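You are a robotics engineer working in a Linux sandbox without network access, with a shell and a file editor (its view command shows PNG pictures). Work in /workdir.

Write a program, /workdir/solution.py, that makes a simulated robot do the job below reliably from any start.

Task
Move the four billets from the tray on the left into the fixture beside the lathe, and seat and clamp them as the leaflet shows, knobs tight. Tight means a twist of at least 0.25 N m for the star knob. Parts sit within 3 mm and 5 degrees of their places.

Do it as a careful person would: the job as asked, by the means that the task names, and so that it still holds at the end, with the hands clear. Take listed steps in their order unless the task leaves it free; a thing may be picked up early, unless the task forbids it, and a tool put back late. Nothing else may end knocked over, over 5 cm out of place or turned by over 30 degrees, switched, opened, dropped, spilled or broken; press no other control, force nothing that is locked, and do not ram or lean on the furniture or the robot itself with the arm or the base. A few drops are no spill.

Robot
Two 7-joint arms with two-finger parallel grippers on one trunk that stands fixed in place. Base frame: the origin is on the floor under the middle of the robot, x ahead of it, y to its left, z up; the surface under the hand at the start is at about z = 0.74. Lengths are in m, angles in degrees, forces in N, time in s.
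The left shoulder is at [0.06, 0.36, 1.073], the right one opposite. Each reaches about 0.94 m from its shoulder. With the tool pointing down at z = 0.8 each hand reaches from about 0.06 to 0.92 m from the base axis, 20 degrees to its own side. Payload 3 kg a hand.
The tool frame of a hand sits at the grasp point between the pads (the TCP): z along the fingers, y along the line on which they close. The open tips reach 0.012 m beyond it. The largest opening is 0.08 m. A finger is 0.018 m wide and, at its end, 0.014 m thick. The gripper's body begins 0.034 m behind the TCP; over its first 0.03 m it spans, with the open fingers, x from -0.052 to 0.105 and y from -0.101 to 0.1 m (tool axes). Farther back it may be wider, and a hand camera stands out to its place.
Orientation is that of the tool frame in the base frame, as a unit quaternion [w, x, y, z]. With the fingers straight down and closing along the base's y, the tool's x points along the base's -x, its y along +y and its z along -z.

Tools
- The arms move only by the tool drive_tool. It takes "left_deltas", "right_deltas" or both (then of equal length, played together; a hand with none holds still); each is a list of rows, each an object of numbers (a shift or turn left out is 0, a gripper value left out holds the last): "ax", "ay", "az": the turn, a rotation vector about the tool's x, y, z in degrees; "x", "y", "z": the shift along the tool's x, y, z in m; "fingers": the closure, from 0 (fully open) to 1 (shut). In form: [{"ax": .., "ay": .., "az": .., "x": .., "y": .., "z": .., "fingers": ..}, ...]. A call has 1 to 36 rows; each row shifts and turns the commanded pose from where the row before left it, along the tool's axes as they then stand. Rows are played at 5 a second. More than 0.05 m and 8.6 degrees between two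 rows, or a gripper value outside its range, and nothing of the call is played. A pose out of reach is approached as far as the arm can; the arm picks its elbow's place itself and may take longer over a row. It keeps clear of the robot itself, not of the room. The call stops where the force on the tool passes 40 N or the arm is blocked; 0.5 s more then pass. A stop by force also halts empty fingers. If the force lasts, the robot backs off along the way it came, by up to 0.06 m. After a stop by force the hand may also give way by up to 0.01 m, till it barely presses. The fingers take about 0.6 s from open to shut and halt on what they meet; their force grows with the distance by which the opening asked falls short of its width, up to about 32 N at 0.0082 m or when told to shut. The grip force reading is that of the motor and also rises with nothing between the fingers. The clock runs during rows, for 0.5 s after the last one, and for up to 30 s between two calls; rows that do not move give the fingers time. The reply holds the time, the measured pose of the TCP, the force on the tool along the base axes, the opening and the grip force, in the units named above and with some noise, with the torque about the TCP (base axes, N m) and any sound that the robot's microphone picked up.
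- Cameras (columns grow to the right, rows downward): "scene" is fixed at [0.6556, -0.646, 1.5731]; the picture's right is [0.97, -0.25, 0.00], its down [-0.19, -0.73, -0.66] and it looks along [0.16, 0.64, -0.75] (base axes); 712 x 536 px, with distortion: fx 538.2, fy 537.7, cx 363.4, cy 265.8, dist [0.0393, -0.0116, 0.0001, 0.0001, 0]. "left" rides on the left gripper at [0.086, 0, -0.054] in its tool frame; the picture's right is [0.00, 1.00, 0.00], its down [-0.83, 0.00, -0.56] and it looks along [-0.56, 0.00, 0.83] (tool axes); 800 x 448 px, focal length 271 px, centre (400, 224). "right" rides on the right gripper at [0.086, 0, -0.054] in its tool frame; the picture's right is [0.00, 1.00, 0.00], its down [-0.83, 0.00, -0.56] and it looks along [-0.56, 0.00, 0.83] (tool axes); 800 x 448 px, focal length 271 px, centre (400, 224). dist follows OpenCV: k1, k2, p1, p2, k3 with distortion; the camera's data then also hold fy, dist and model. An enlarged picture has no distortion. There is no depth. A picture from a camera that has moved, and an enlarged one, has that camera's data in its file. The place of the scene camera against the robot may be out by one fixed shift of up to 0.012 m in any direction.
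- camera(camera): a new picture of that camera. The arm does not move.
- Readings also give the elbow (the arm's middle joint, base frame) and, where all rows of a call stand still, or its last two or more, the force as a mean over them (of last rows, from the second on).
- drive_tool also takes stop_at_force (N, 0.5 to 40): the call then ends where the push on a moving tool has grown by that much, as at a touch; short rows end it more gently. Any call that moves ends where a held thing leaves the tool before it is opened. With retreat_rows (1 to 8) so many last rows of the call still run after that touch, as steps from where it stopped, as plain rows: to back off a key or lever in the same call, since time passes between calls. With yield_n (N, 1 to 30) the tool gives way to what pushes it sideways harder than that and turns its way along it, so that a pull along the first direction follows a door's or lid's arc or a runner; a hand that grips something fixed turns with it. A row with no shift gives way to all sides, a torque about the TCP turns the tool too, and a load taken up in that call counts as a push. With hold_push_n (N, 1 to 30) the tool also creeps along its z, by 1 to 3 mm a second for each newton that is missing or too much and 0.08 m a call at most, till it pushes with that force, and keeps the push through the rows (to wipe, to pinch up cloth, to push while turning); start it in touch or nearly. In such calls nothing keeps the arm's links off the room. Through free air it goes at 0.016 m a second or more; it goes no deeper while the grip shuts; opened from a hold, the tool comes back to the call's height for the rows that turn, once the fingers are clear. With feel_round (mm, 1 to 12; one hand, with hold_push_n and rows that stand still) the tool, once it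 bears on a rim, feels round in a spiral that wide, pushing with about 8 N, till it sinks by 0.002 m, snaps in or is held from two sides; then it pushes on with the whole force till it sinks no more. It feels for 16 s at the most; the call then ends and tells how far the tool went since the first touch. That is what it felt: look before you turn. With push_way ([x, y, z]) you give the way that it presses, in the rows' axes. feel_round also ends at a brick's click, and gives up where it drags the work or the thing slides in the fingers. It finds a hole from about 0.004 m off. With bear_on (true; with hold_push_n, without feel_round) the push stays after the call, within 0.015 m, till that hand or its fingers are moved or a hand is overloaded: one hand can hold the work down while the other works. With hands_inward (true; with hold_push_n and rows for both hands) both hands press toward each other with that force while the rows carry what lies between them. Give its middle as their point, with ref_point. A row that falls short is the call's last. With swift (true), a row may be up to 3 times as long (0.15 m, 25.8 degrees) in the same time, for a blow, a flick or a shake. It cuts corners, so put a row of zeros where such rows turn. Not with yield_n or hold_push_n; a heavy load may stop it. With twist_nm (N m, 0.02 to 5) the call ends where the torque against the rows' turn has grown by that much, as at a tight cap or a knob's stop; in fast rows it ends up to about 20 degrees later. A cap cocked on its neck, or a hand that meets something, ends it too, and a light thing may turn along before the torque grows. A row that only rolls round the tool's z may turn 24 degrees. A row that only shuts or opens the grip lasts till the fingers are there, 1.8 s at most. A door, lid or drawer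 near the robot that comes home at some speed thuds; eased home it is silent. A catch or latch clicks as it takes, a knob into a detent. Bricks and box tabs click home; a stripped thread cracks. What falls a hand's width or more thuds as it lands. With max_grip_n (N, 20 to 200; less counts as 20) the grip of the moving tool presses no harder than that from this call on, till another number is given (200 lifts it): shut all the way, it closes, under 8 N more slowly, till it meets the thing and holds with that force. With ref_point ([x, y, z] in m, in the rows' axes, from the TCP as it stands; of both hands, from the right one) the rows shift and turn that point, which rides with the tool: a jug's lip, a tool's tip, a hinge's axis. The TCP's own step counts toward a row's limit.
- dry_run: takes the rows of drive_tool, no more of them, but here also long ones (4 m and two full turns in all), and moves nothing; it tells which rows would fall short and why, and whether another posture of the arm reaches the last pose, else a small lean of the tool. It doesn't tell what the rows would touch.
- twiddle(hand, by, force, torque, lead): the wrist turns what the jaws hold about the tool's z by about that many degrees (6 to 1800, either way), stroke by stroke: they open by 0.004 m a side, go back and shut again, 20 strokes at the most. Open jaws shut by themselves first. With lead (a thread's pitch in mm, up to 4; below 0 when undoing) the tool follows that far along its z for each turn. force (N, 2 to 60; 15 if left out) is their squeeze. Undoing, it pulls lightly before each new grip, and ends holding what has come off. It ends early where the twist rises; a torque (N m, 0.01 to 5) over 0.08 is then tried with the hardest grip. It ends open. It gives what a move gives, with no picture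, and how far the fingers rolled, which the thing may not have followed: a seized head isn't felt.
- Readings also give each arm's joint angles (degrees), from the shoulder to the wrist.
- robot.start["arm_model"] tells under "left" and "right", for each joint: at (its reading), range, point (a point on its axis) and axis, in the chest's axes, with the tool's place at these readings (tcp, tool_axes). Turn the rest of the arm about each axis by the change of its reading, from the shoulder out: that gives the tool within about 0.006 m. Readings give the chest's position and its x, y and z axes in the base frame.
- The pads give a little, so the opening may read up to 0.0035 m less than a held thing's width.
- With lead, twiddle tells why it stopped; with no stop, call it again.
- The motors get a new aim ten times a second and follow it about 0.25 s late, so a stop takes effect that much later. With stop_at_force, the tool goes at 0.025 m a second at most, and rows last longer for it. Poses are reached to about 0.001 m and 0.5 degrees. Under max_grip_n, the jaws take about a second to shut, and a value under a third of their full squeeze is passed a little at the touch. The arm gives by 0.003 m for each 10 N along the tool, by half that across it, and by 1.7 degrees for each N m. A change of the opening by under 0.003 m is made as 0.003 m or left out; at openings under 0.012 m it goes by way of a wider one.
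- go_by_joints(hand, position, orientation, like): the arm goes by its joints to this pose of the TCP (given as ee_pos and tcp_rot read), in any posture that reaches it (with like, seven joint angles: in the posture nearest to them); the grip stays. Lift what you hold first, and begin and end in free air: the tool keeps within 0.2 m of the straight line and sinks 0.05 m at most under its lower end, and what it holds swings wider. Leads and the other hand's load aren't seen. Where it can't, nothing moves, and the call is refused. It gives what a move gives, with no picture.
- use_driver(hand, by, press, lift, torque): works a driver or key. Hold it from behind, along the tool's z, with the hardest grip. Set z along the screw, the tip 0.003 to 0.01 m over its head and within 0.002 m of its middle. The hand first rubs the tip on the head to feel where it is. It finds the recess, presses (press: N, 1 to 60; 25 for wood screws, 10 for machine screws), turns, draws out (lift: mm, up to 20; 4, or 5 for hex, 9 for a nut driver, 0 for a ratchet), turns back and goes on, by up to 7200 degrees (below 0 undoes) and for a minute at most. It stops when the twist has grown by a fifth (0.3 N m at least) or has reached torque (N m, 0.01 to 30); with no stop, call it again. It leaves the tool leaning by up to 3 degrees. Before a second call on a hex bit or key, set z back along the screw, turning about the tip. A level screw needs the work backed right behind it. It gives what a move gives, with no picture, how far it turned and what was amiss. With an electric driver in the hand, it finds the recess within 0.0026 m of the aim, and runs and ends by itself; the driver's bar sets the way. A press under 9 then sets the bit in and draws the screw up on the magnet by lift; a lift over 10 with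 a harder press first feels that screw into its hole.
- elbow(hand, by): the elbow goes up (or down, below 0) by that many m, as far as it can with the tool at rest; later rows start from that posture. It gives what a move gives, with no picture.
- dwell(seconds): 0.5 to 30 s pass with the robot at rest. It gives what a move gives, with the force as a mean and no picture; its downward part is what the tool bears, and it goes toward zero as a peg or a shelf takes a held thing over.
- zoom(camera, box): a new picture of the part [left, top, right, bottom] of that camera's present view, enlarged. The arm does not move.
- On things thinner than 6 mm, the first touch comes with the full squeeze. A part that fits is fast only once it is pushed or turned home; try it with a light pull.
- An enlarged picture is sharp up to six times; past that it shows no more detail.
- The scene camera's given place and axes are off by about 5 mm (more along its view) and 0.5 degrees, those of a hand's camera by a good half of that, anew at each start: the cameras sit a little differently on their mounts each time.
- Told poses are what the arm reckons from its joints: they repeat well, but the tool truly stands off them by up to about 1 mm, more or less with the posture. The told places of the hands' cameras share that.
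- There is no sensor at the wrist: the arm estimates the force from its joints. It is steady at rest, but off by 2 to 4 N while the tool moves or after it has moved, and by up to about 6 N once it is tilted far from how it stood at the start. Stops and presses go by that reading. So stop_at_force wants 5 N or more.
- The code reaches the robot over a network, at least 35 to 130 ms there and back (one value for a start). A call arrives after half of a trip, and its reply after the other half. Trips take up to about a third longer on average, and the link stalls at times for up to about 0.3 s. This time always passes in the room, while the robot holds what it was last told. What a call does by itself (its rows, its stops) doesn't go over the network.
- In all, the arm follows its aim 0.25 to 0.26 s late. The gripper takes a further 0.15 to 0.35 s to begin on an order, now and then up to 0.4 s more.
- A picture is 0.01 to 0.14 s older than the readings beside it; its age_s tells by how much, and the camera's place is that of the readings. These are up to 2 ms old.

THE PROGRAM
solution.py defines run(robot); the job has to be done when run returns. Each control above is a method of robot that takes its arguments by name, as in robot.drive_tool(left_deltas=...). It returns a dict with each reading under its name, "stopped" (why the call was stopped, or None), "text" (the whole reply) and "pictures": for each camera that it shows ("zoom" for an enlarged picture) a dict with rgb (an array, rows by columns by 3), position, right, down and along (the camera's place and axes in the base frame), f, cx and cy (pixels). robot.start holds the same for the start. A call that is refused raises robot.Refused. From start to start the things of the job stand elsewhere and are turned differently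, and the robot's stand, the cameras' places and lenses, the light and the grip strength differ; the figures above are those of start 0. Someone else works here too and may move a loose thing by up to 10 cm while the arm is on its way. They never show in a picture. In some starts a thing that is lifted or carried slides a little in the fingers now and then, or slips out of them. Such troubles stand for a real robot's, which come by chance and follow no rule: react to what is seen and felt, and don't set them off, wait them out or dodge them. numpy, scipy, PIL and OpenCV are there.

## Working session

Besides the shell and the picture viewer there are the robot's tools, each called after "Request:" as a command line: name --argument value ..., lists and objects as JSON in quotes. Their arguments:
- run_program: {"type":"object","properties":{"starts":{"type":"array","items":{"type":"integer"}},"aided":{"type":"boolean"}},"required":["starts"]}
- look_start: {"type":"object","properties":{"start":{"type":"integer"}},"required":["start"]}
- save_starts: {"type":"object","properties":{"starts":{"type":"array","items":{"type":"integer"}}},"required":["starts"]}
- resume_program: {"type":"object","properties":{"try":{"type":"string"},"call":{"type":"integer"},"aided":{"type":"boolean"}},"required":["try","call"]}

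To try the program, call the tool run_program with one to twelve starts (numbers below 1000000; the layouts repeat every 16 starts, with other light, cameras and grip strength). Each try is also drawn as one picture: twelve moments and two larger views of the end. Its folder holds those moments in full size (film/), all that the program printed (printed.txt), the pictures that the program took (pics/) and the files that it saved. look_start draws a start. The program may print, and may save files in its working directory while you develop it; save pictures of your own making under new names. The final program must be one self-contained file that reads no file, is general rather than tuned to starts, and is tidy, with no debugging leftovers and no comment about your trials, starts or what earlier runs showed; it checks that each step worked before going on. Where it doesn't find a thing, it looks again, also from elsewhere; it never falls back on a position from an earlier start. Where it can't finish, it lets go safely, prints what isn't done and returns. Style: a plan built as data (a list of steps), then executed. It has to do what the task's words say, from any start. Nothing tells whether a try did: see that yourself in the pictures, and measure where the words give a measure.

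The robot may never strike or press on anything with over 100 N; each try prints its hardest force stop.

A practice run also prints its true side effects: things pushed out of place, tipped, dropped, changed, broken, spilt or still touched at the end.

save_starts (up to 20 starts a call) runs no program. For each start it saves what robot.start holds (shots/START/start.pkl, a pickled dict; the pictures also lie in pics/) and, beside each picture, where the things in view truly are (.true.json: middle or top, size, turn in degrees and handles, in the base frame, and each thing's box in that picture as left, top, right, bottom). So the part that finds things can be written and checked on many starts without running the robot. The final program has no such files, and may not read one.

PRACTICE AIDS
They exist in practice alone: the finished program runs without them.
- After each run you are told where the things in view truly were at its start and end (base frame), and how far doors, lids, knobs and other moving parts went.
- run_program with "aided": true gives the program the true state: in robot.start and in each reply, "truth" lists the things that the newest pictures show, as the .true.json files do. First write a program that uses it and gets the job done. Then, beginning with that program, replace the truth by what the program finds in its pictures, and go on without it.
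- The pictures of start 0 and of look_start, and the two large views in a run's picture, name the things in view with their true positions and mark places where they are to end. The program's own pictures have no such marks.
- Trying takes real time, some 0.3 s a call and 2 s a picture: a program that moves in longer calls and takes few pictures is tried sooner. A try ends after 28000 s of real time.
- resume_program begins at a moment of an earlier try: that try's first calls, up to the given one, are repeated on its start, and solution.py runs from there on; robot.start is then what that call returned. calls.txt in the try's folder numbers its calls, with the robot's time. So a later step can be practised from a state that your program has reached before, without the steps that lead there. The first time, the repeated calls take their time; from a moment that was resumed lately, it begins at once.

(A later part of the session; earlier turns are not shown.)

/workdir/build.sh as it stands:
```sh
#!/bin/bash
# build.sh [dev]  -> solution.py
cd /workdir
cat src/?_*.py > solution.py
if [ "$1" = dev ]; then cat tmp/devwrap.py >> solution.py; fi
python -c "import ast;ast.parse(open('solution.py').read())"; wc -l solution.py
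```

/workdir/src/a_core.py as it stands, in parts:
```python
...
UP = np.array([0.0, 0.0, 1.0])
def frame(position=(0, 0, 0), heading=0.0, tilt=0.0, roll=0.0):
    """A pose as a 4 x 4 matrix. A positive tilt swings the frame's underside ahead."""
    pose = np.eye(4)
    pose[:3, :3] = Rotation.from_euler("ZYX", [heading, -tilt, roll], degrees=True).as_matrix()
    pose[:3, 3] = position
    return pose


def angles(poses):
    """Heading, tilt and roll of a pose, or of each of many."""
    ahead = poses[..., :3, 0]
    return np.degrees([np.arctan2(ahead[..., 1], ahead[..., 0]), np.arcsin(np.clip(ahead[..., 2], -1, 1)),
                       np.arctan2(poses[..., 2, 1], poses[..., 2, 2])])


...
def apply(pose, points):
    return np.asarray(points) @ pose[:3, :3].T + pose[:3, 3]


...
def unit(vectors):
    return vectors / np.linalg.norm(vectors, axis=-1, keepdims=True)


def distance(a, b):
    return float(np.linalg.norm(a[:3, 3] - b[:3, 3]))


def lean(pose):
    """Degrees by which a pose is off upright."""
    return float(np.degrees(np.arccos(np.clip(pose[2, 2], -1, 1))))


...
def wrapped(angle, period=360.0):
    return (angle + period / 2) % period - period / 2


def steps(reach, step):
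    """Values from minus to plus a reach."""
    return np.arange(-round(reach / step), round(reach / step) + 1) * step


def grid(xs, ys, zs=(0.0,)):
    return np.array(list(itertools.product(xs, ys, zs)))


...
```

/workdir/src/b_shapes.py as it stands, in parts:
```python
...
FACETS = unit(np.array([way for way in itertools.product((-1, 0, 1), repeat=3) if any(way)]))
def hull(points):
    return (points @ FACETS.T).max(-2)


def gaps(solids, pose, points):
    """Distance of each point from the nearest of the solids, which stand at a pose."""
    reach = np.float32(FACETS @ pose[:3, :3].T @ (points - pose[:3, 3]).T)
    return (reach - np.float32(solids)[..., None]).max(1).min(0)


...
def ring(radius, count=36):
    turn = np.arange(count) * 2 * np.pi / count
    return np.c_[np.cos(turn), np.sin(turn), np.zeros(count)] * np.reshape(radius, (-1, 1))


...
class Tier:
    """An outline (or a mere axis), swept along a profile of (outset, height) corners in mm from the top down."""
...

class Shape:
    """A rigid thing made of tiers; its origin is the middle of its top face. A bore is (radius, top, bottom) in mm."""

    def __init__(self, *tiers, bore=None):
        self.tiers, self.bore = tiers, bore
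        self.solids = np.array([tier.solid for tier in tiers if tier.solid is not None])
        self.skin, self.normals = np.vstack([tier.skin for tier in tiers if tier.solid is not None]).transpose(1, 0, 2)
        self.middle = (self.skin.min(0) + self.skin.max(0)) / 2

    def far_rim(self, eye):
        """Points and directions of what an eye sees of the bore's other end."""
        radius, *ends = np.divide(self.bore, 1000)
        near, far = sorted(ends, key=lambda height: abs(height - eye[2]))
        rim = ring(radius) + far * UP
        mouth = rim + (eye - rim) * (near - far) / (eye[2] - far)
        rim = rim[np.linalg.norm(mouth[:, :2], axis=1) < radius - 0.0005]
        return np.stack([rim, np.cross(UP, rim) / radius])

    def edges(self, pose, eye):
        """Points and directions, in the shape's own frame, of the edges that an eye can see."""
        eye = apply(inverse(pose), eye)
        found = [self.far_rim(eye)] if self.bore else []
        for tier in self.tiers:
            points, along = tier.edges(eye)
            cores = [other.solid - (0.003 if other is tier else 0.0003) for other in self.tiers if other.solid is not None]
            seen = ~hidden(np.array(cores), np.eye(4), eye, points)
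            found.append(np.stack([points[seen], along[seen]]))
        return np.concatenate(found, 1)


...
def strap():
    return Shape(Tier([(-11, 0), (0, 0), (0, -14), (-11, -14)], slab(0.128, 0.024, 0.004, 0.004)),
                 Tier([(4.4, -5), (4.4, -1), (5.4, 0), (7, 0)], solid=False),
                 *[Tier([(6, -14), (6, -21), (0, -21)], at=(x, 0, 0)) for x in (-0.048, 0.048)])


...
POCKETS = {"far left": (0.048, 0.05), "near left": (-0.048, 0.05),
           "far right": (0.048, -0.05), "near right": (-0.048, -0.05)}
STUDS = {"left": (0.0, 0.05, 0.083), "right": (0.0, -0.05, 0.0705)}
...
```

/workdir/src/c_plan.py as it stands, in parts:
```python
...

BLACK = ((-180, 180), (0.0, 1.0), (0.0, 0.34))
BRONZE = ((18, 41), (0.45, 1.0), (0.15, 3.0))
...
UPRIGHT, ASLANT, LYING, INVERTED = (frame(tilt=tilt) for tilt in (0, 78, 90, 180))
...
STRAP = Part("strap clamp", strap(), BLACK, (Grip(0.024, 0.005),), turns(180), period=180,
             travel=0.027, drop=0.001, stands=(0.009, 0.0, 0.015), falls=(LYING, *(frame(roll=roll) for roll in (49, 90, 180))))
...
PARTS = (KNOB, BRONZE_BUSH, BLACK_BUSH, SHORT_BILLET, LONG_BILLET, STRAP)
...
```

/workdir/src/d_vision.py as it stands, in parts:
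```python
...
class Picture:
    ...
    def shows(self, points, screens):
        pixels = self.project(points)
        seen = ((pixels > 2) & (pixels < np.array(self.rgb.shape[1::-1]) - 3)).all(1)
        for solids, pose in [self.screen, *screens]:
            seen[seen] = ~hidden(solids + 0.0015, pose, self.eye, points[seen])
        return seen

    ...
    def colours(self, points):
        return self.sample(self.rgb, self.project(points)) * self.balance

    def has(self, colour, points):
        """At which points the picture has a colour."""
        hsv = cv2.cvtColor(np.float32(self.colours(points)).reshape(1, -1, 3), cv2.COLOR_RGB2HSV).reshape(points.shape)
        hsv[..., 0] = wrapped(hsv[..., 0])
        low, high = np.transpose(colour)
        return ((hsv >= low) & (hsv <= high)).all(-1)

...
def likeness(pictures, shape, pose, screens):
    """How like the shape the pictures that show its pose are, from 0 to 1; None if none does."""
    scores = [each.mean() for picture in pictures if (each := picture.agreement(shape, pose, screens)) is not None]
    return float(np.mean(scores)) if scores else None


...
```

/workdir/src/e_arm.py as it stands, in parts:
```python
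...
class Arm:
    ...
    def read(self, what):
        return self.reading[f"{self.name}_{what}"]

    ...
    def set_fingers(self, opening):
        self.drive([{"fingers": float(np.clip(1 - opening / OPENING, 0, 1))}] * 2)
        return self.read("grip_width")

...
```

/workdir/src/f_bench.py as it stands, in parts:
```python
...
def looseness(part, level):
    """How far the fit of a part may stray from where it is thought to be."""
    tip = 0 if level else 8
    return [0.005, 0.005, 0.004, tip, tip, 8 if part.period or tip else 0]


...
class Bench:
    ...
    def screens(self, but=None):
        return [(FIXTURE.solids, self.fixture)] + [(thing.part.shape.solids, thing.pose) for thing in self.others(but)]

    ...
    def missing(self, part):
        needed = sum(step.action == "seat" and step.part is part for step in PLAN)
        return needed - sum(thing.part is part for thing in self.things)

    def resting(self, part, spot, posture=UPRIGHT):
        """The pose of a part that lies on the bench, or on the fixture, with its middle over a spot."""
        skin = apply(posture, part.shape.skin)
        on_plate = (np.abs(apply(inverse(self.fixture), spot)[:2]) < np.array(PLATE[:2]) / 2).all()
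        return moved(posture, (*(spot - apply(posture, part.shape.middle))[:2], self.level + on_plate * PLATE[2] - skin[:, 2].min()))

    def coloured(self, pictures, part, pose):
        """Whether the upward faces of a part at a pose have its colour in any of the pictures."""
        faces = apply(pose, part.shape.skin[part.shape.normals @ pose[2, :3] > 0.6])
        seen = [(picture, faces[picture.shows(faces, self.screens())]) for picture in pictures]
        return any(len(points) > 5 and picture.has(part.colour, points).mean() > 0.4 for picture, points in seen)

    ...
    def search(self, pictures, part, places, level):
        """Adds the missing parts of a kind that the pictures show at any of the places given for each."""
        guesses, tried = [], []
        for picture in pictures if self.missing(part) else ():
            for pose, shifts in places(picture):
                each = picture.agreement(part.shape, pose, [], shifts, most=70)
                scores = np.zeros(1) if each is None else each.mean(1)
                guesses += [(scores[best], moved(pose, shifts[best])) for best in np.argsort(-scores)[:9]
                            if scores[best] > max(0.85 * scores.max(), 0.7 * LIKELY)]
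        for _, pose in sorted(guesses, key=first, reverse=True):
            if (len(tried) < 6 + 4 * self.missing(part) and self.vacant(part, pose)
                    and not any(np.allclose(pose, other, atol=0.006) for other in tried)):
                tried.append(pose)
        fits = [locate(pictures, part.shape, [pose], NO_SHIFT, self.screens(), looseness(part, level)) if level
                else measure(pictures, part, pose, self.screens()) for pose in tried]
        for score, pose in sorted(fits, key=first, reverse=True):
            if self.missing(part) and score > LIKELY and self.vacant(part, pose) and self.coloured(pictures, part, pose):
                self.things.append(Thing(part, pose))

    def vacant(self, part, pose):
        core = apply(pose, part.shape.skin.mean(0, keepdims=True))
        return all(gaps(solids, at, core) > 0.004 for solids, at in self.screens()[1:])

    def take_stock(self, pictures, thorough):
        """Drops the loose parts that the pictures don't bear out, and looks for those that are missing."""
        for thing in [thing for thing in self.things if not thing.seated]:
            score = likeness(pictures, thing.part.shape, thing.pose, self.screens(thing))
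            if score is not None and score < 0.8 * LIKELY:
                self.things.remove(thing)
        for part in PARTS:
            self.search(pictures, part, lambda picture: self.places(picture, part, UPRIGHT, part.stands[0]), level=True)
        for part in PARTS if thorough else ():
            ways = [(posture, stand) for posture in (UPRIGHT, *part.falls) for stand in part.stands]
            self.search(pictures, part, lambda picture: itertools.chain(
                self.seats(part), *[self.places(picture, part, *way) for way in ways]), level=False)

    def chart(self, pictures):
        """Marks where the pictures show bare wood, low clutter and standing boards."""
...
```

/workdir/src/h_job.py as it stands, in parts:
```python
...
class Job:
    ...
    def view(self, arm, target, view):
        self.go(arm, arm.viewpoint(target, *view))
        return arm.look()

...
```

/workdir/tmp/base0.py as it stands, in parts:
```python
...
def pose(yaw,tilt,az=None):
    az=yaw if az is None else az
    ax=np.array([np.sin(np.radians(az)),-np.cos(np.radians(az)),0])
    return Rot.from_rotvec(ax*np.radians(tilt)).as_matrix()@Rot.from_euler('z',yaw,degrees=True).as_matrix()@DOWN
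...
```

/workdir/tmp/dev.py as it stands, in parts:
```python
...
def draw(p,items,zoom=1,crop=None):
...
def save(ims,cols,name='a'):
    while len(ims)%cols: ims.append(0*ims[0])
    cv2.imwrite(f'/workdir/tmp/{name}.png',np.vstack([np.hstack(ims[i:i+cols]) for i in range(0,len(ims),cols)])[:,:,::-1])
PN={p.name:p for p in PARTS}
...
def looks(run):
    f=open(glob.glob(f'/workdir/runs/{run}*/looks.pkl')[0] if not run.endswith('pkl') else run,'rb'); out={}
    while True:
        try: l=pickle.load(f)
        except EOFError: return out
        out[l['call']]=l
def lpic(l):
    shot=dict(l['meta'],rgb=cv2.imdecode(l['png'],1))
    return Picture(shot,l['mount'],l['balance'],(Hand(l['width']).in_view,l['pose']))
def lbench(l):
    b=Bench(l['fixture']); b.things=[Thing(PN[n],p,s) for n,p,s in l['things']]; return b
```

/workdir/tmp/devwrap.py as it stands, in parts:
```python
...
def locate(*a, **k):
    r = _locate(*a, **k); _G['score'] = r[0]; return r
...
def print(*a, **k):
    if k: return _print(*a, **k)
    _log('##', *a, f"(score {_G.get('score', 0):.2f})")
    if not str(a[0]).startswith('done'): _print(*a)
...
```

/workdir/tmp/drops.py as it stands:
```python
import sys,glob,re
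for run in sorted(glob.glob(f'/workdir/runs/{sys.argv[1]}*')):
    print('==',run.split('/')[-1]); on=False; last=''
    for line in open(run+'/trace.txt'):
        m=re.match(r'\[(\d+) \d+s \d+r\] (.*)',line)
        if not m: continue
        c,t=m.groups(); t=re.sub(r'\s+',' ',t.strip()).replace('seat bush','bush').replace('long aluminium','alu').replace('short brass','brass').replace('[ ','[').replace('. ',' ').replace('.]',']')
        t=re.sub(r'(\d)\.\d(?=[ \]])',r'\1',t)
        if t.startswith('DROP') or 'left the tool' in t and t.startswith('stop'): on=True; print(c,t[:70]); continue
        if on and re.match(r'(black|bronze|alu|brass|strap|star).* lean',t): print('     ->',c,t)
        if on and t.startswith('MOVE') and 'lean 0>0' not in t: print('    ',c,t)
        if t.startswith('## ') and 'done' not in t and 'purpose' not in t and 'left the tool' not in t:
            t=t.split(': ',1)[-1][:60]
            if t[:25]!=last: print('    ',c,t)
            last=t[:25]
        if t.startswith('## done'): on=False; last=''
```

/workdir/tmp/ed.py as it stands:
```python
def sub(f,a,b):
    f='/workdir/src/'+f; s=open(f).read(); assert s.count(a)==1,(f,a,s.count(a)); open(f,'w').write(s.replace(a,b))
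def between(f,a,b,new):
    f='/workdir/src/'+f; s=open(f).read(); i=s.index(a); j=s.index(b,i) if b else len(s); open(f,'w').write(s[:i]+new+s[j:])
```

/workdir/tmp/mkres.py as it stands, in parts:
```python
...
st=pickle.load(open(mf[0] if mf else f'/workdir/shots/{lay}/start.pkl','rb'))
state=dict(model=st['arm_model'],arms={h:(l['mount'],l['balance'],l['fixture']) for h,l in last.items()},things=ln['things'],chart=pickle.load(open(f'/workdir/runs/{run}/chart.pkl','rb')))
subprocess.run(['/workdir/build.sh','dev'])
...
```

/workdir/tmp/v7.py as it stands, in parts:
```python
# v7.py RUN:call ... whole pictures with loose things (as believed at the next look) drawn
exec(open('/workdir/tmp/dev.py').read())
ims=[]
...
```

View /workdir/tmp/a.png

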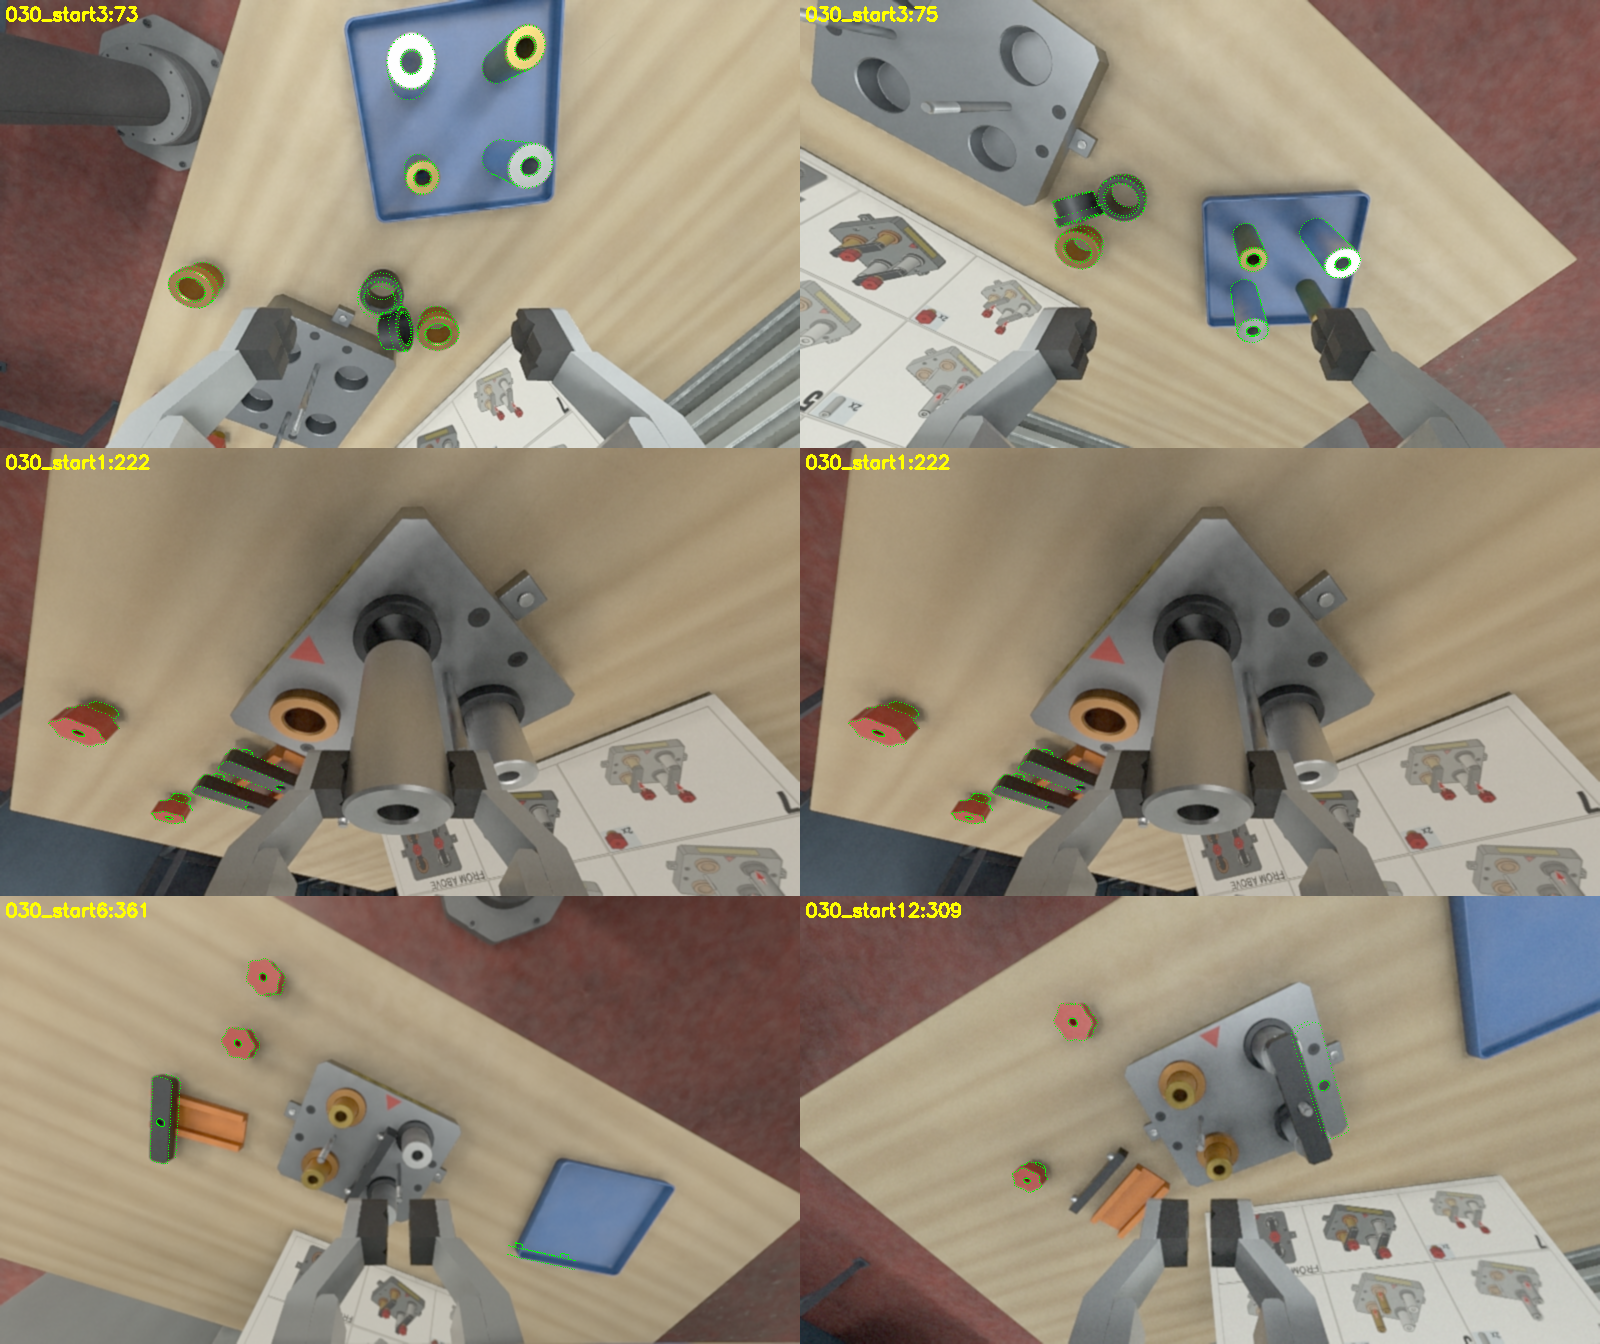

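```bash
cd /workdir; python - <<'EOF'
s=open('/workdir/tmp/dev.py').read()
s=s.replace("glob.glob(f'/workdir/runs/{run}*/looks.pkl')[0]","(glob.glob(f'/workdir/runs/{run}/looks.pkl') or glob.glob(f'/workdir/runs/{run}*/looks.pkl'))[0]")
open('/workdir/tmp/dev.py','w').write(s)
EOF
cat > tmp/t15.py <<'EOF'
exec(open('/workdir/tmp/dev.py').read())
D={n:[] for n in PN}
for run in sorted(glob.glob('/workdir/runs/027*')+glob.glob('/workdir/runs/030*')):
    L=looks(run.split('/')[-1])
    for c,l in list(L.items())[::2]:
        if not l['things'] or l['fixture'] is None or l['load']: continue
        p=lpic(l); b=lbench(l)
        for t in b.things:
            mid=apply(t.pose,t.part.shape.middle)
            if not any(x['name']==t.part.name and np.linalg.norm(x['centre']-mid)<.003 for x in l['truth']) or np.linalg.norm(mid-p.eye)>.55: continue
            sh=t.part.shape; pts=apply(t.pose,sh.skin); nrm=sh.normals@t.pose[:3,:3].T
            f=(unit(p.eye-pts)*nrm).sum(1)>.3
            pts=pts[f]; nz=nrm[f,2]; v=p.shows(pts,b.screens(t))
            if v.sum()<10: continue
            hsv=cv2.cvtColor(np.float32(p.colours(pts[v])).reshape(1,-1,3),cv2.COLOR_RGB2HSV)[0]; hsv[:,0]=wrapped(hsv[:,0])
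            D[t.part.name].append((run[-7:],c,hsv,nz[v]))
pickle.dump(D,open('/workdir/tmp/col.pkl','wb'))
for n,d in D.items():
    med=np.array([np.median(x[2],0) for x in d]); part=PN[n]; lo,hi=np.transpose(part.colour)
    fr=np.array([((x[2]>=lo)&(x[2]<=hi)).all(1).mean() for x in d])
    print(n,len(d),'frac',np.percentile(fr,[1,5,20,50]))
    for k,m in enumerate('HSV'): print('   ',m,np.percentile(med[:,k],[0,1,5,50,95,99,100]))
    print('    C',np.percentile(med[:,1]*med[:,2],[0,1,5,50,95,99,100]))
EOF
python tmp/t15.py
```

```text
star knob 203 frac [0.32 0.47 0.76 0.91]
    H [ 1.25  1.39  1.64  3.4  10.7  35.81 37.25]
    S [0.48 0.51 0.54 0.68 0.82 0.87 0.88]
    V [0.24 0.24 0.28 0.57 0.68 0.7  0.73]
    C [0.18 0.2  0.21 0.37 0.45 0.46 0.47]
bronze seat bush 431 frac [0.43 0.65 0.74 0.82]
    H [27.72 28.48 29.   30.22 31.52 31.92 33.49]
    S [0.51 0.55 0.59 0.68 0.78 0.87 0.89]
    V [0.11 0.15 0.23 0.33 0.55 0.66 0.9 ]
    C [0.07 0.1  0.16 0.23 0.35 0.4  0.52]
black seat bush 432 frac [0.81 0.89 0.98 1.  ]
    H [-166.29 -163.89 -161.42 -156.44   35.23   44.42  119.18]
    S [0.08 0.09 0.12 0.15 0.22 0.29 0.4 ]
    V [0.03 0.04 0.06 0.11 0.18 0.21 0.29]
    C [0.   0.01 0.01 0.02 0.03 0.03 0.04]
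short brass billet 277 frac [0.   0.19 0.39 0.59]
    H [-149.13   32.09   33.73   44.48   74.58  106.74  124.63]
    S [0.3  0.31 0.38 0.64 0.84 0.87 0.89]
    V [0.11 0.12 0.13 0.27 0.61 0.76 0.85]
    C [0.04 0.04 0.05 0.19 0.39 0.44 0.53]
long aluminium billet 303 frac [0.   0.   0.12 0.44]
    H [-171.92 -170.74 -165.99 -143.5    67.64  149.45  154.51]
    S [0.04 0.05 0.06 0.1  0.54 0.64 0.7 ]
    V [0.12 0.14 0.19 0.34 0.6  0.74 0.93]
    C [0.01 0.01 0.01 0.03 0.18 0.23 0.25]
strap clamp 266 frac [0.86 0.95 1.   1.  ]
    H [-162.68 -161.83 -159.62 -148.19   41.02   60.19  156.5 ]
    S [0.07 0.08 0.1  0.15 0.44 0.54 0.63]
    V [0.06 0.07 0.08 0.14 0.2  0.24 0.25]
    C [0.01 0.01 0.01 0.02 0.05 0.06 0.07]
```

```bash
cd /workdir; cat > tmp/t16.py <<'EOF'
exec(open('/workdir/tmp/dev.py').read())
D=pickle.load(open('/workdir/tmp/col.pkl','rb'))
def fr(n,col):
    lo,hi=np.transpose(col); return np.array([((x[2][x[3]>.6]>=lo)&(x[2][x[3]>.6]<=hi)).all(1).mean() for x in D[n] if (x[3]>.6).sum()>5])
for n in D:
    print(n,np.percentile(fr(n,PN[n].colour),[0,1,3,10,30,50]))
    if PN[n].colour==BLACK:
        for col in (((-180,180),(0,.45),(0,.34)),((-180,180),(0,.45),(0,.28)),((-180,180),(0,.4),(0,.4))): print('   ',col,np.percentile(fr(n,col),[0,1,3,10,30,50]))
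EOF
python tmp/t16.py
cat > tmp/t17.py <<'EOF'
# replays thorough stock-taking: t17.py RUN[:call] ...
exec(open('/workdir/tmp/dev.py').read())
import re
np.set_printoptions(precision=0)
for a in sys.argv[1:]:
    run,*only=a.split(':'); L=looks(run); cs=sorted(L); tr=open(f'/workdir/runs/{run}/trace.txt').read()
    for c in map(int,re.findall(r'\[(\d+) [^\]]*\] stock True',tr)):
        if only and str(c) not in only: continue
        ls=[L[k] for k in cs[cs.index(c)-1:cs.index(c)+1]]; ps=[lpic(l) for l in ls]; b=lbench(ls[-1])
        _,b.seen,b.bare,b.pale,b.clutter,b.boards=pickle.load(open(f'/workdir/runs/{run}/chart.pkl','rb'))
        truth={tuple(t['centre']):t for l in L.values() if abs(l['call']-c)<9 and l['call']>=ls[0]['call'] for t in l['truth'] if t['name'] in PN}
        def match(t): return min([(np.linalg.norm(x['centre']-apply(t.pose,t.part.shape.middle)),x['tilt']) for x in truth.values() if x['name']==t.part.name],default=(9,0))
        b.things=[t for t in b.things if t.seated or match(t)[0]<.012]; old=list(b.things)
        t0=time.time(); b.take_stock(ps,True)
        out=[f"{'OK ' if match(t)[0]<.012 else 'FALSE'} {t.part.name} {likeness(ps,t.part.shape,t.pose,b.screens(t)):.2f} {t.pose[:3,3]*1000} lean {lean(t.pose):.0f}/{match(t)[1]} e{match(t)[0]*1000:.0f}" for t in b.things if t not in old]
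        for p in PARTS:
            if b.missing(p): out.append(f"MISSING {p.name} "+str([(x['centre'],x['tilt'],[int(q.shows(np.array([x['centre']]),[])[0]) for q in ps]) for x in truth.values() if x['name']==p.name and not any(np.linalg.norm(x['centre']-apply(t.pose,p.shape.middle))<.012 for t in b.things)]))
        print(run,c,f'{time.time()-t0:.0f}s',*out,flush=True)
EOF
```

```text
star knob [0.9  0.96 0.98 1.   1.   1.  ]
bronze seat bush [0.2  0.64 0.71 0.79 0.89 0.94]
black seat bush [0.74 0.78 0.82 0.9  1.   1.  ]
    ((-180, 180), (0, 0.45), (0, 0.34)) [0.65 0.75 0.82 0.9  1.   1.  ]
    ((-180, 180), (0, 0.45), (0, 0.28)) [0.2  0.63 0.74 0.86 0.95 1.  ]
    ((-180, 180), (0, 0.4), (0, 0.4)) [0.67 0.77 0.87 0.95 1.   1.  ]
short brass billet [0.46 0.71 0.73 0.79 0.87 0.93]
long aluminium billet [0.   0.   0.   0.57 0.84 0.95]
strap clamp [0.54 0.78 0.91 1.   1.   1.  ]
    ((-180, 180), (0, 0.45), (0, 0.34)) [0.54 0.78 0.91 0.97 1.   1.  ]
    ((-180, 180), (0, 0.45), (0, 0.28)) [0.54 0.65 0.76 0.93 0.99 1.  ]
    ((-180, 180), (0, 0.4), (0, 0.4)) [0.86 0.88 0.94 0.97 1.   1.  ]
```

```bash
cd /workdir; cat > tmp/e1.py <<'EOF'
exec(open('/workdir/tmp/ed.py').read())
sub('c_plan.py','BLACK = ((-180, 180), (0.0, 1.0), (0.0, 0.34))','BLACK = ((-180, 180), (0.0, 0.45), (0.0, 0.34))')
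sub('f_bench.py','picture.has(part.colour, points).mean() > 0.4 for','picture.has(part.colour, points).mean() > 0.55 for')
between('f_bench.py','    def vacant(','    def take_stock(','''    def vacant(self, part, pose, give):
        """Whether a part could be at a pose without reaching further than this into the bench or another thing."""
        skin, middle = apply(pose, part.shape.skin), apply(pose, [part.shape.middle])
        sockets = apply(self.fixture, [(*at[:2], 0) for at in (*POCKETS.values(), *STUDS.values())])
        if abs(pose[2, 2]) > 0.85 and cdist(middle[:, :2], sockets[:, :2]).min() < 0.012:
            return all(thing.part is not part or distance(thing.pose, pose) > 0.02 for thing in self.things)
        return (skin[:, 2].min() > self.level - give
                and all(gaps(solids, at, np.vstack([skin, middle])).min() > -give for solids, at in self.screens()))

''')
sub('f_bench.py','''self.vacant(part, pose)
''','''self.vacant(part, pose, 0.01)
''')
sub('f_bench.py','self.vacant(part, pose) and self.coloured','self.vacant(part, pose, 0.004) and self.coloured')
sub('f_bench.py','''            ways = [(posture, stand) for posture in (UPRIGHT, *part.falls) for stand in part.stands]
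''','''            ways = [(UPRIGHT, stand) for stand in part.stands] + [(posture, 0.002) for posture in part.falls]
''')
EOF
python tmp/e1.py; timeout 570 python tmp/t17.py 030_start12:311 030_start6:363:393 030_start15:87:368:392 030_start7:233:239:260:271 030_start1:222:303 030_start3:75
```

```text
030_start12 311 6s FALSE strap clamp 0.63 [791.  35. 795.] lean 0/0 e58
030_start6 363 54s MISSING strap clamp [([0.795, -0.041, 0.782], 90, [1, 1])]
030_start6 393 63s MISSING strap clamp [([0.795, -0.041, 0.782], 90, [1, 1])]
030_start15 87 34s OK  black seat bush 0.81 [808. 175. 739.] lean 179/180 e2
030_start15 368 65s OK  strap clamp 0.61 [754. -35. 774.] lean 173/174 e2
030_start15 392 50s MISSING strap clamp [([0.774, -0.052, 0.782], 90, [1, 1]), ([0.746, -0.036, 0.785], 153, [1, 1])]
030_start7 233 17s MISSING long aluminium billet [([0.102, 0.309, 0.018], 90, [0, 1])]
030_start7 239 22s FALSE long aluminium billet 0.68 [866. -27. 801.] lean 74/0 e76
030_start7 260 23s MISSING long aluminium billet [([0.102, 0.309, 0.018], 90, [1, 1])]
030_start7 271 16s MISSING long aluminium billet [([0.102, 0.309, 0.018], 90, [0, 0])]
030_start1 222 22s OK  long aluminium billet 0.70 [751. 246. 753.] lean 103/90 e7
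030_start1 303 27s OK  long aluminium billet 0.63 [767. 321. 760.] lean 90/90 e3
030_start3 75 30s OK  black seat bush 0.65 [852. 105. 767.] lean 77/77 e1
```

```bash
cd /workdir; python -m cProfile -s cumtime tmp/t17.py 030_start6:363 | head -40 | cut -c1-150; cat > tmp/t18.py <<'EOF'
# brute force the true strap pose
exec(open('/workdir/tmp/dev.py').read())
ims=[]
for run,c,at in (('030_start6',363,(0.795,-0.041,0.782)),('030_start12',311,(0.812,-0.278,0.752))):
    L=looks(run); cs=sorted(L); ls=[L[k] for k in cs[cs.index(c)-1:cs.index(c)+1]]; ps=[lpic(l) for l in ls]; b=lbench(ls[-1])
    poses=[b.resting(STRAP,np.array(at),frame(heading=h,roll=90)) for h in range(0,360,3)]
    s,pose=locate(ps,STRAP.shape,poses,grid(*[steps(.004,.002)]*2),b.screens(),looseness(STRAP,False))
    print(s,[likeness([p],STRAP.shape,pose,b.screens()) for p in ps],[likeness([p],STRAP.shape,pose,[]) for p in ps],pose[:3,3],angles(pose),b.vacant(STRAP,pose,.004),b.coloured(ps,STRAP,pose))
    for p in ps: ims.append(draw(p,[(STRAP.shape,pose,b.screens())],zoom=3,crop=(600,450)))
save(ims,2)
EOF
python tmp/t18.py
```

```text
030_start6 363 78s MISSING strap clamp [([0.795, -0.041, 0.782], 90, [1, 1])]
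         42149948 function calls (42123211 primitive calls) in 78.783 seconds

   Ordered by: cumulative time

   ncalls  tottime  percall  cumtime  percall filename:lineno(function)
    515/1    0.029    0.000   78.785   78.785 {built-in method builtins.exec}
        1    0.001    0.001   78.784   78.784 t17.py:1(<module>)
        1    0.004    0.004   77.767   77.767 <string>:838(take_stock)
       12    0.599    0.050   77.750    6.479 <string>:810(search)
    36412    1.368    0.000   64.243    0.002 <string>:415(agreement)
    36812    1.634    0.000   51.194    0.001 <string>:404(edges)
    36812    2.045    0.000   33.514    0.001 <string>:195(edges)
   222824    9.506    0.000   23.937    0.000 <string>:109(hidden)
   147244    5.271    0.000   17.395    0.000 <string>:159(edges)
    38698    0.928    0.000   13.945    0.000 <string>:382(shows)
   163041   11.531    0.000   11.531    0.000 <string>:374(project)
  1825929   10.973    0.000   10.973    0.000 {method 'reduce' of 'numpy.ufunc' objects}
    35446    0.420    0.000    8.678    0.000 <string>:791(places)
   147261    2.046    0.000    6.637    0.000 numeric.py:1556(cross)
       30    0.001    0.000    5.640    0.188 <string>:475(locate)
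       10    0.001    0.000    5.083    0.508 <string>:746(measure)
   500734    0.234    0.000    4.805    0.000 {method 'max' of 'numpy.ndarray' objects}
   500734    0.134    0.000    4.571    0.000 _methods.py:41(_amax)
   261942    0.138    0.000    4.277    0.000 {method 'min' of 'numpy.ndarray' objects}
   261942    0.071    0.000    4.139    0.000 _methods.py:45(_amin)
   297308    0.257    0.000    4.130    0.000 <string>:55(inverse)
   441783    1.095    0.000    4.101    0.000 numeric.py:1482(moveaxis)
   297308    1.758    0.000    3.835    0.000 _linalg.py:557(inv)
    35105    0.153    0.000    3.377    0.000 <string>:389(sample)
      440    0.013    0.000    3.270    0.007 <string>:478(best_shift)
441846/432486    0.196    0.000    3.207    0.000 {built-in method builtins.sorted}
    35105    3.178    0.000    3.178    0.000 {remap}
      420    0.004    0.000    3.015    0.007 <string>:483(<genexpr>)
    37302    0.564    0.000    2.636    0.000 <string>:779(resting)
   532951    2.466    0.000    2.535    0.000 <string>:51(apply)
   883594    1.623    0.000    2.510    0.000 numeric.py:1420(normalize_axis_tuple)
   331394    0.628    0.000    2.478    0.000 <string>:59(unit)
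   449599    1.422    0.000    2.432    0.000 _linalg.py:2623(norm)
       50    0.004    0.000    2.218    0.044 <string>:452(fit)
0.45716869831085205 [0.47086381912231445, 0.44347357749938965] [0.46762341260910034, 0.48439911007881165] [ 0.8  -0.05  0.78] [-3.62 -1.02 89.03] True True
0.6553483605384827 [0.6267991065979004, 0.6838976144790649] [0.6267991065979004, 0.6838976144790649] [ 0.81 -0.28  0.75] [-66.19  -0.75  91.49] True True
```

View /workdir/tmp/a.png

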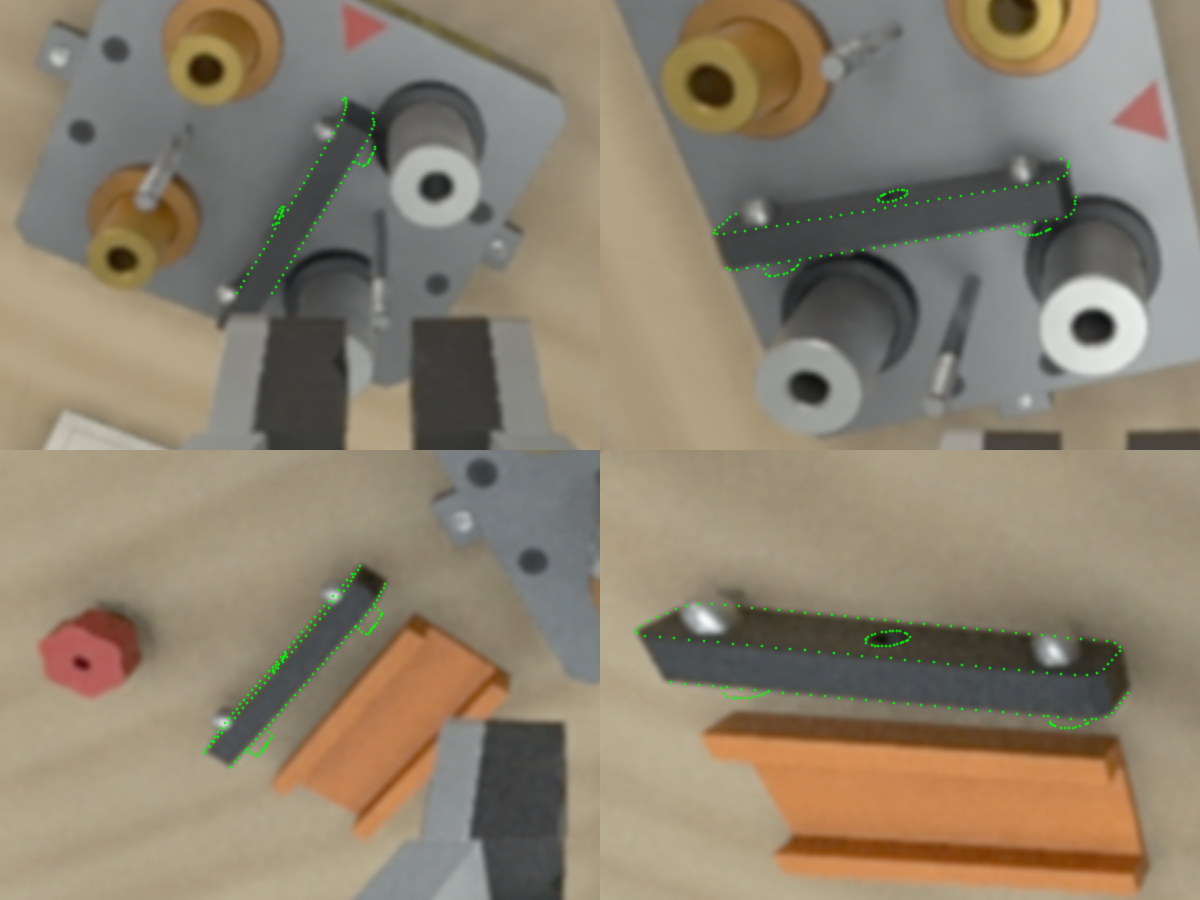

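```bash
cd /workdir
cat > tmp/x1.py <<'EOF'
def experiment(job):
    R=job.arms[0]; b=job.bench
    b.things=[t for t in b.things if t.part is not STRAP or t.seated]
    at=np.array([0.812,-0.278,0.752])
    R.set_fingers(.08)
    for v in ((0.17,0,0),(0.16,25,25),(0.17,-65,10),(0.17,100,10),(0.2,25,-30)):
        job.view(R,at,v)
    raise SystemExit
EOF
python tmp/mkres.py 030_start12 311 tmp/x1.py
```

```text
1380 solution.py
```

Request:
resume_program --try "030_start12" --call 311 --aided true

```text
start 12: the program ran to its end; ended at 561 s after 11 calls; force stops 0; side effects: none; picture: runs/031_start12/film.png
truly, at the start (base frame, m): black seat bush middle [0.601, 0.166, 0.754], turned -101.0 degrees; long aluminium billet middle [0.71, 0.339, 0.781], turned -88.0 degrees; black seat bush middle [0.804, 0.127, 0.754], turned -86.0 degrees; long aluminium billet middle [0.799, 0.257, 0.781], turned -88.0 degrees; strap clamp middle [0.838, -0.218, 0.759], turned -76.0 degrees; bronze seat bush middle [0.731, 0.112, 0.754], turned -82.0 degrees; short brass billet middle [0.714, 0.254, 0.775], turned -88.0 degrees; bronze seat bush middle [0.885, 0.102, 0.754], turned -117.0 degrees; short brass billet middle [0.796, 0.343, 0.775], turned -88.0 degrees; strap clamp middle [0.855, -0.286, 0.759], turned -76.0 degrees; star knob middle [0.627, -0.174, 0.753], turned -116.0 degrees; star knob middle [0.765, -0.35, 0.753], turned -89.0 degrees; blue billet tray middle [0.755, 0.298, 0.75], turned -88.0 degrees
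truly, at the end (base frame, m): black seat bush middle [0.828, 0.0, 0.766], turned -42.0 degrees; long aluminium billet middle [0.829, 0.0, 0.789], turned -88.0 degrees; black seat bush middle [0.732, 0.0, 0.766], turned 5.0 degrees; long aluminium billet middle [0.733, 0.0, 0.789], turned -57.0 degrees; strap clamp middle [0.812, -0.278, 0.752], turned 58.0 degrees; bronze seat bush middle [0.828, -0.1, 0.766], turned -127.0 degrees; short brass billet middle [0.828, -0.1, 0.782], turned -147.0 degrees; bronze seat bush middle [0.732, -0.1, 0.766], turned -117.0 degrees; short brass billet middle [0.732, -0.1, 0.782], turned 167.0 degrees; strap clamp middle [0.78, 0.0, 0.83], turned -90.0 degrees; star knob middle [0.627, -0.174, 0.753], turned -116.0 degrees; star knob middle [0.765, -0.35, 0.753], turned -89.0 degrees; strap rest middle [0.869, -0.259, 0.748], turned -65.0 degrees; blue billet tray middle [0.755, 0.298, 0.75], turned -88.0 degrees
calls 11 pics 5 sim 560s real 469s cpu 1s mem 146
```

```bash
cd /workdir; cat > tmp/e1.py <<'EOF'
exec(open('/workdir/tmp/ed.py').read())
sub('b_shapes.py','''class Shape:
''','''class Ball:
    """A sphere that serves as a tier."""

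    def __init__(self, radius, at):
        self.radius, self.at = radius, np.array(at)
        self.skin = np.stack([self.at + radius * FACETS, FACETS], 1)
        self.solid = hull(self.skin[:, 0])

    def edges(self, eye):
        facing = Rotation.align_vectors([eye - self.at], [UP])[0]
        rim = facing.apply(ring(1.0, 24))
        return self.at + self.radius * rim, np.cross(facing.apply(UP), rim)


class Shape:
''')
sub('b_shapes.py','*[Tier([(6, -14), (6, -21), (0, -21)], at=(x, 0, 0)) for x in (-0.048, 0.048)])','*[Ball(0.006, (x, 0, -0.015)) for x in (-0.048, 0.048)])')
EOF
python tmp/e1.py; cat > tmp/t18.py <<'EOF'
exec(open('/workdir/tmp/dev.py').read())
L=looks('031_start12'); ls=list(L.values()); ps=[lpic(l) for l in ls]; b=lbench(ls[-1]); at=np.array((0.812,-0.278,0.752))
poses=[b.resting(STRAP,at,frame(heading=h,roll=90)) for h in range(0,360,3)]
s,pose=locate(ps,STRAP.shape,poses,grid(*[steps(.008,.002)]*2),b.screens(),looseness(STRAP,False))
print(s,[likeness([p],STRAP.shape,pose,b.screens()) for p in ps],pose[:3,3],angles(pose))
print([t for l in ls for t in l['truth'] if 'rest' in t['name']][:1])
save([draw(p,[(STRAP.shape,pose,b.screens())],zoom=2.6,crop=(700,500)) for p in ps[:4]],2)
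EOF
python tmp/t18.py
```

```text
0.8035149574279785 [0.7839810848236084, 0.8310574293136597, 0.79993736743927, 0.7902929782867432, 0.8123059272766113] [ 0.82 -0.27  0.75] [113.53   0.29  89.91]
[{'name': 'strap rest', 'centre': [0.869, -0.259, 0.748], 'size': [0.124, 0.058, 0.016], 'yaw': -65.0, 'tilt': 0, 'foot_top_z': [0.74, 0.756]}]
```

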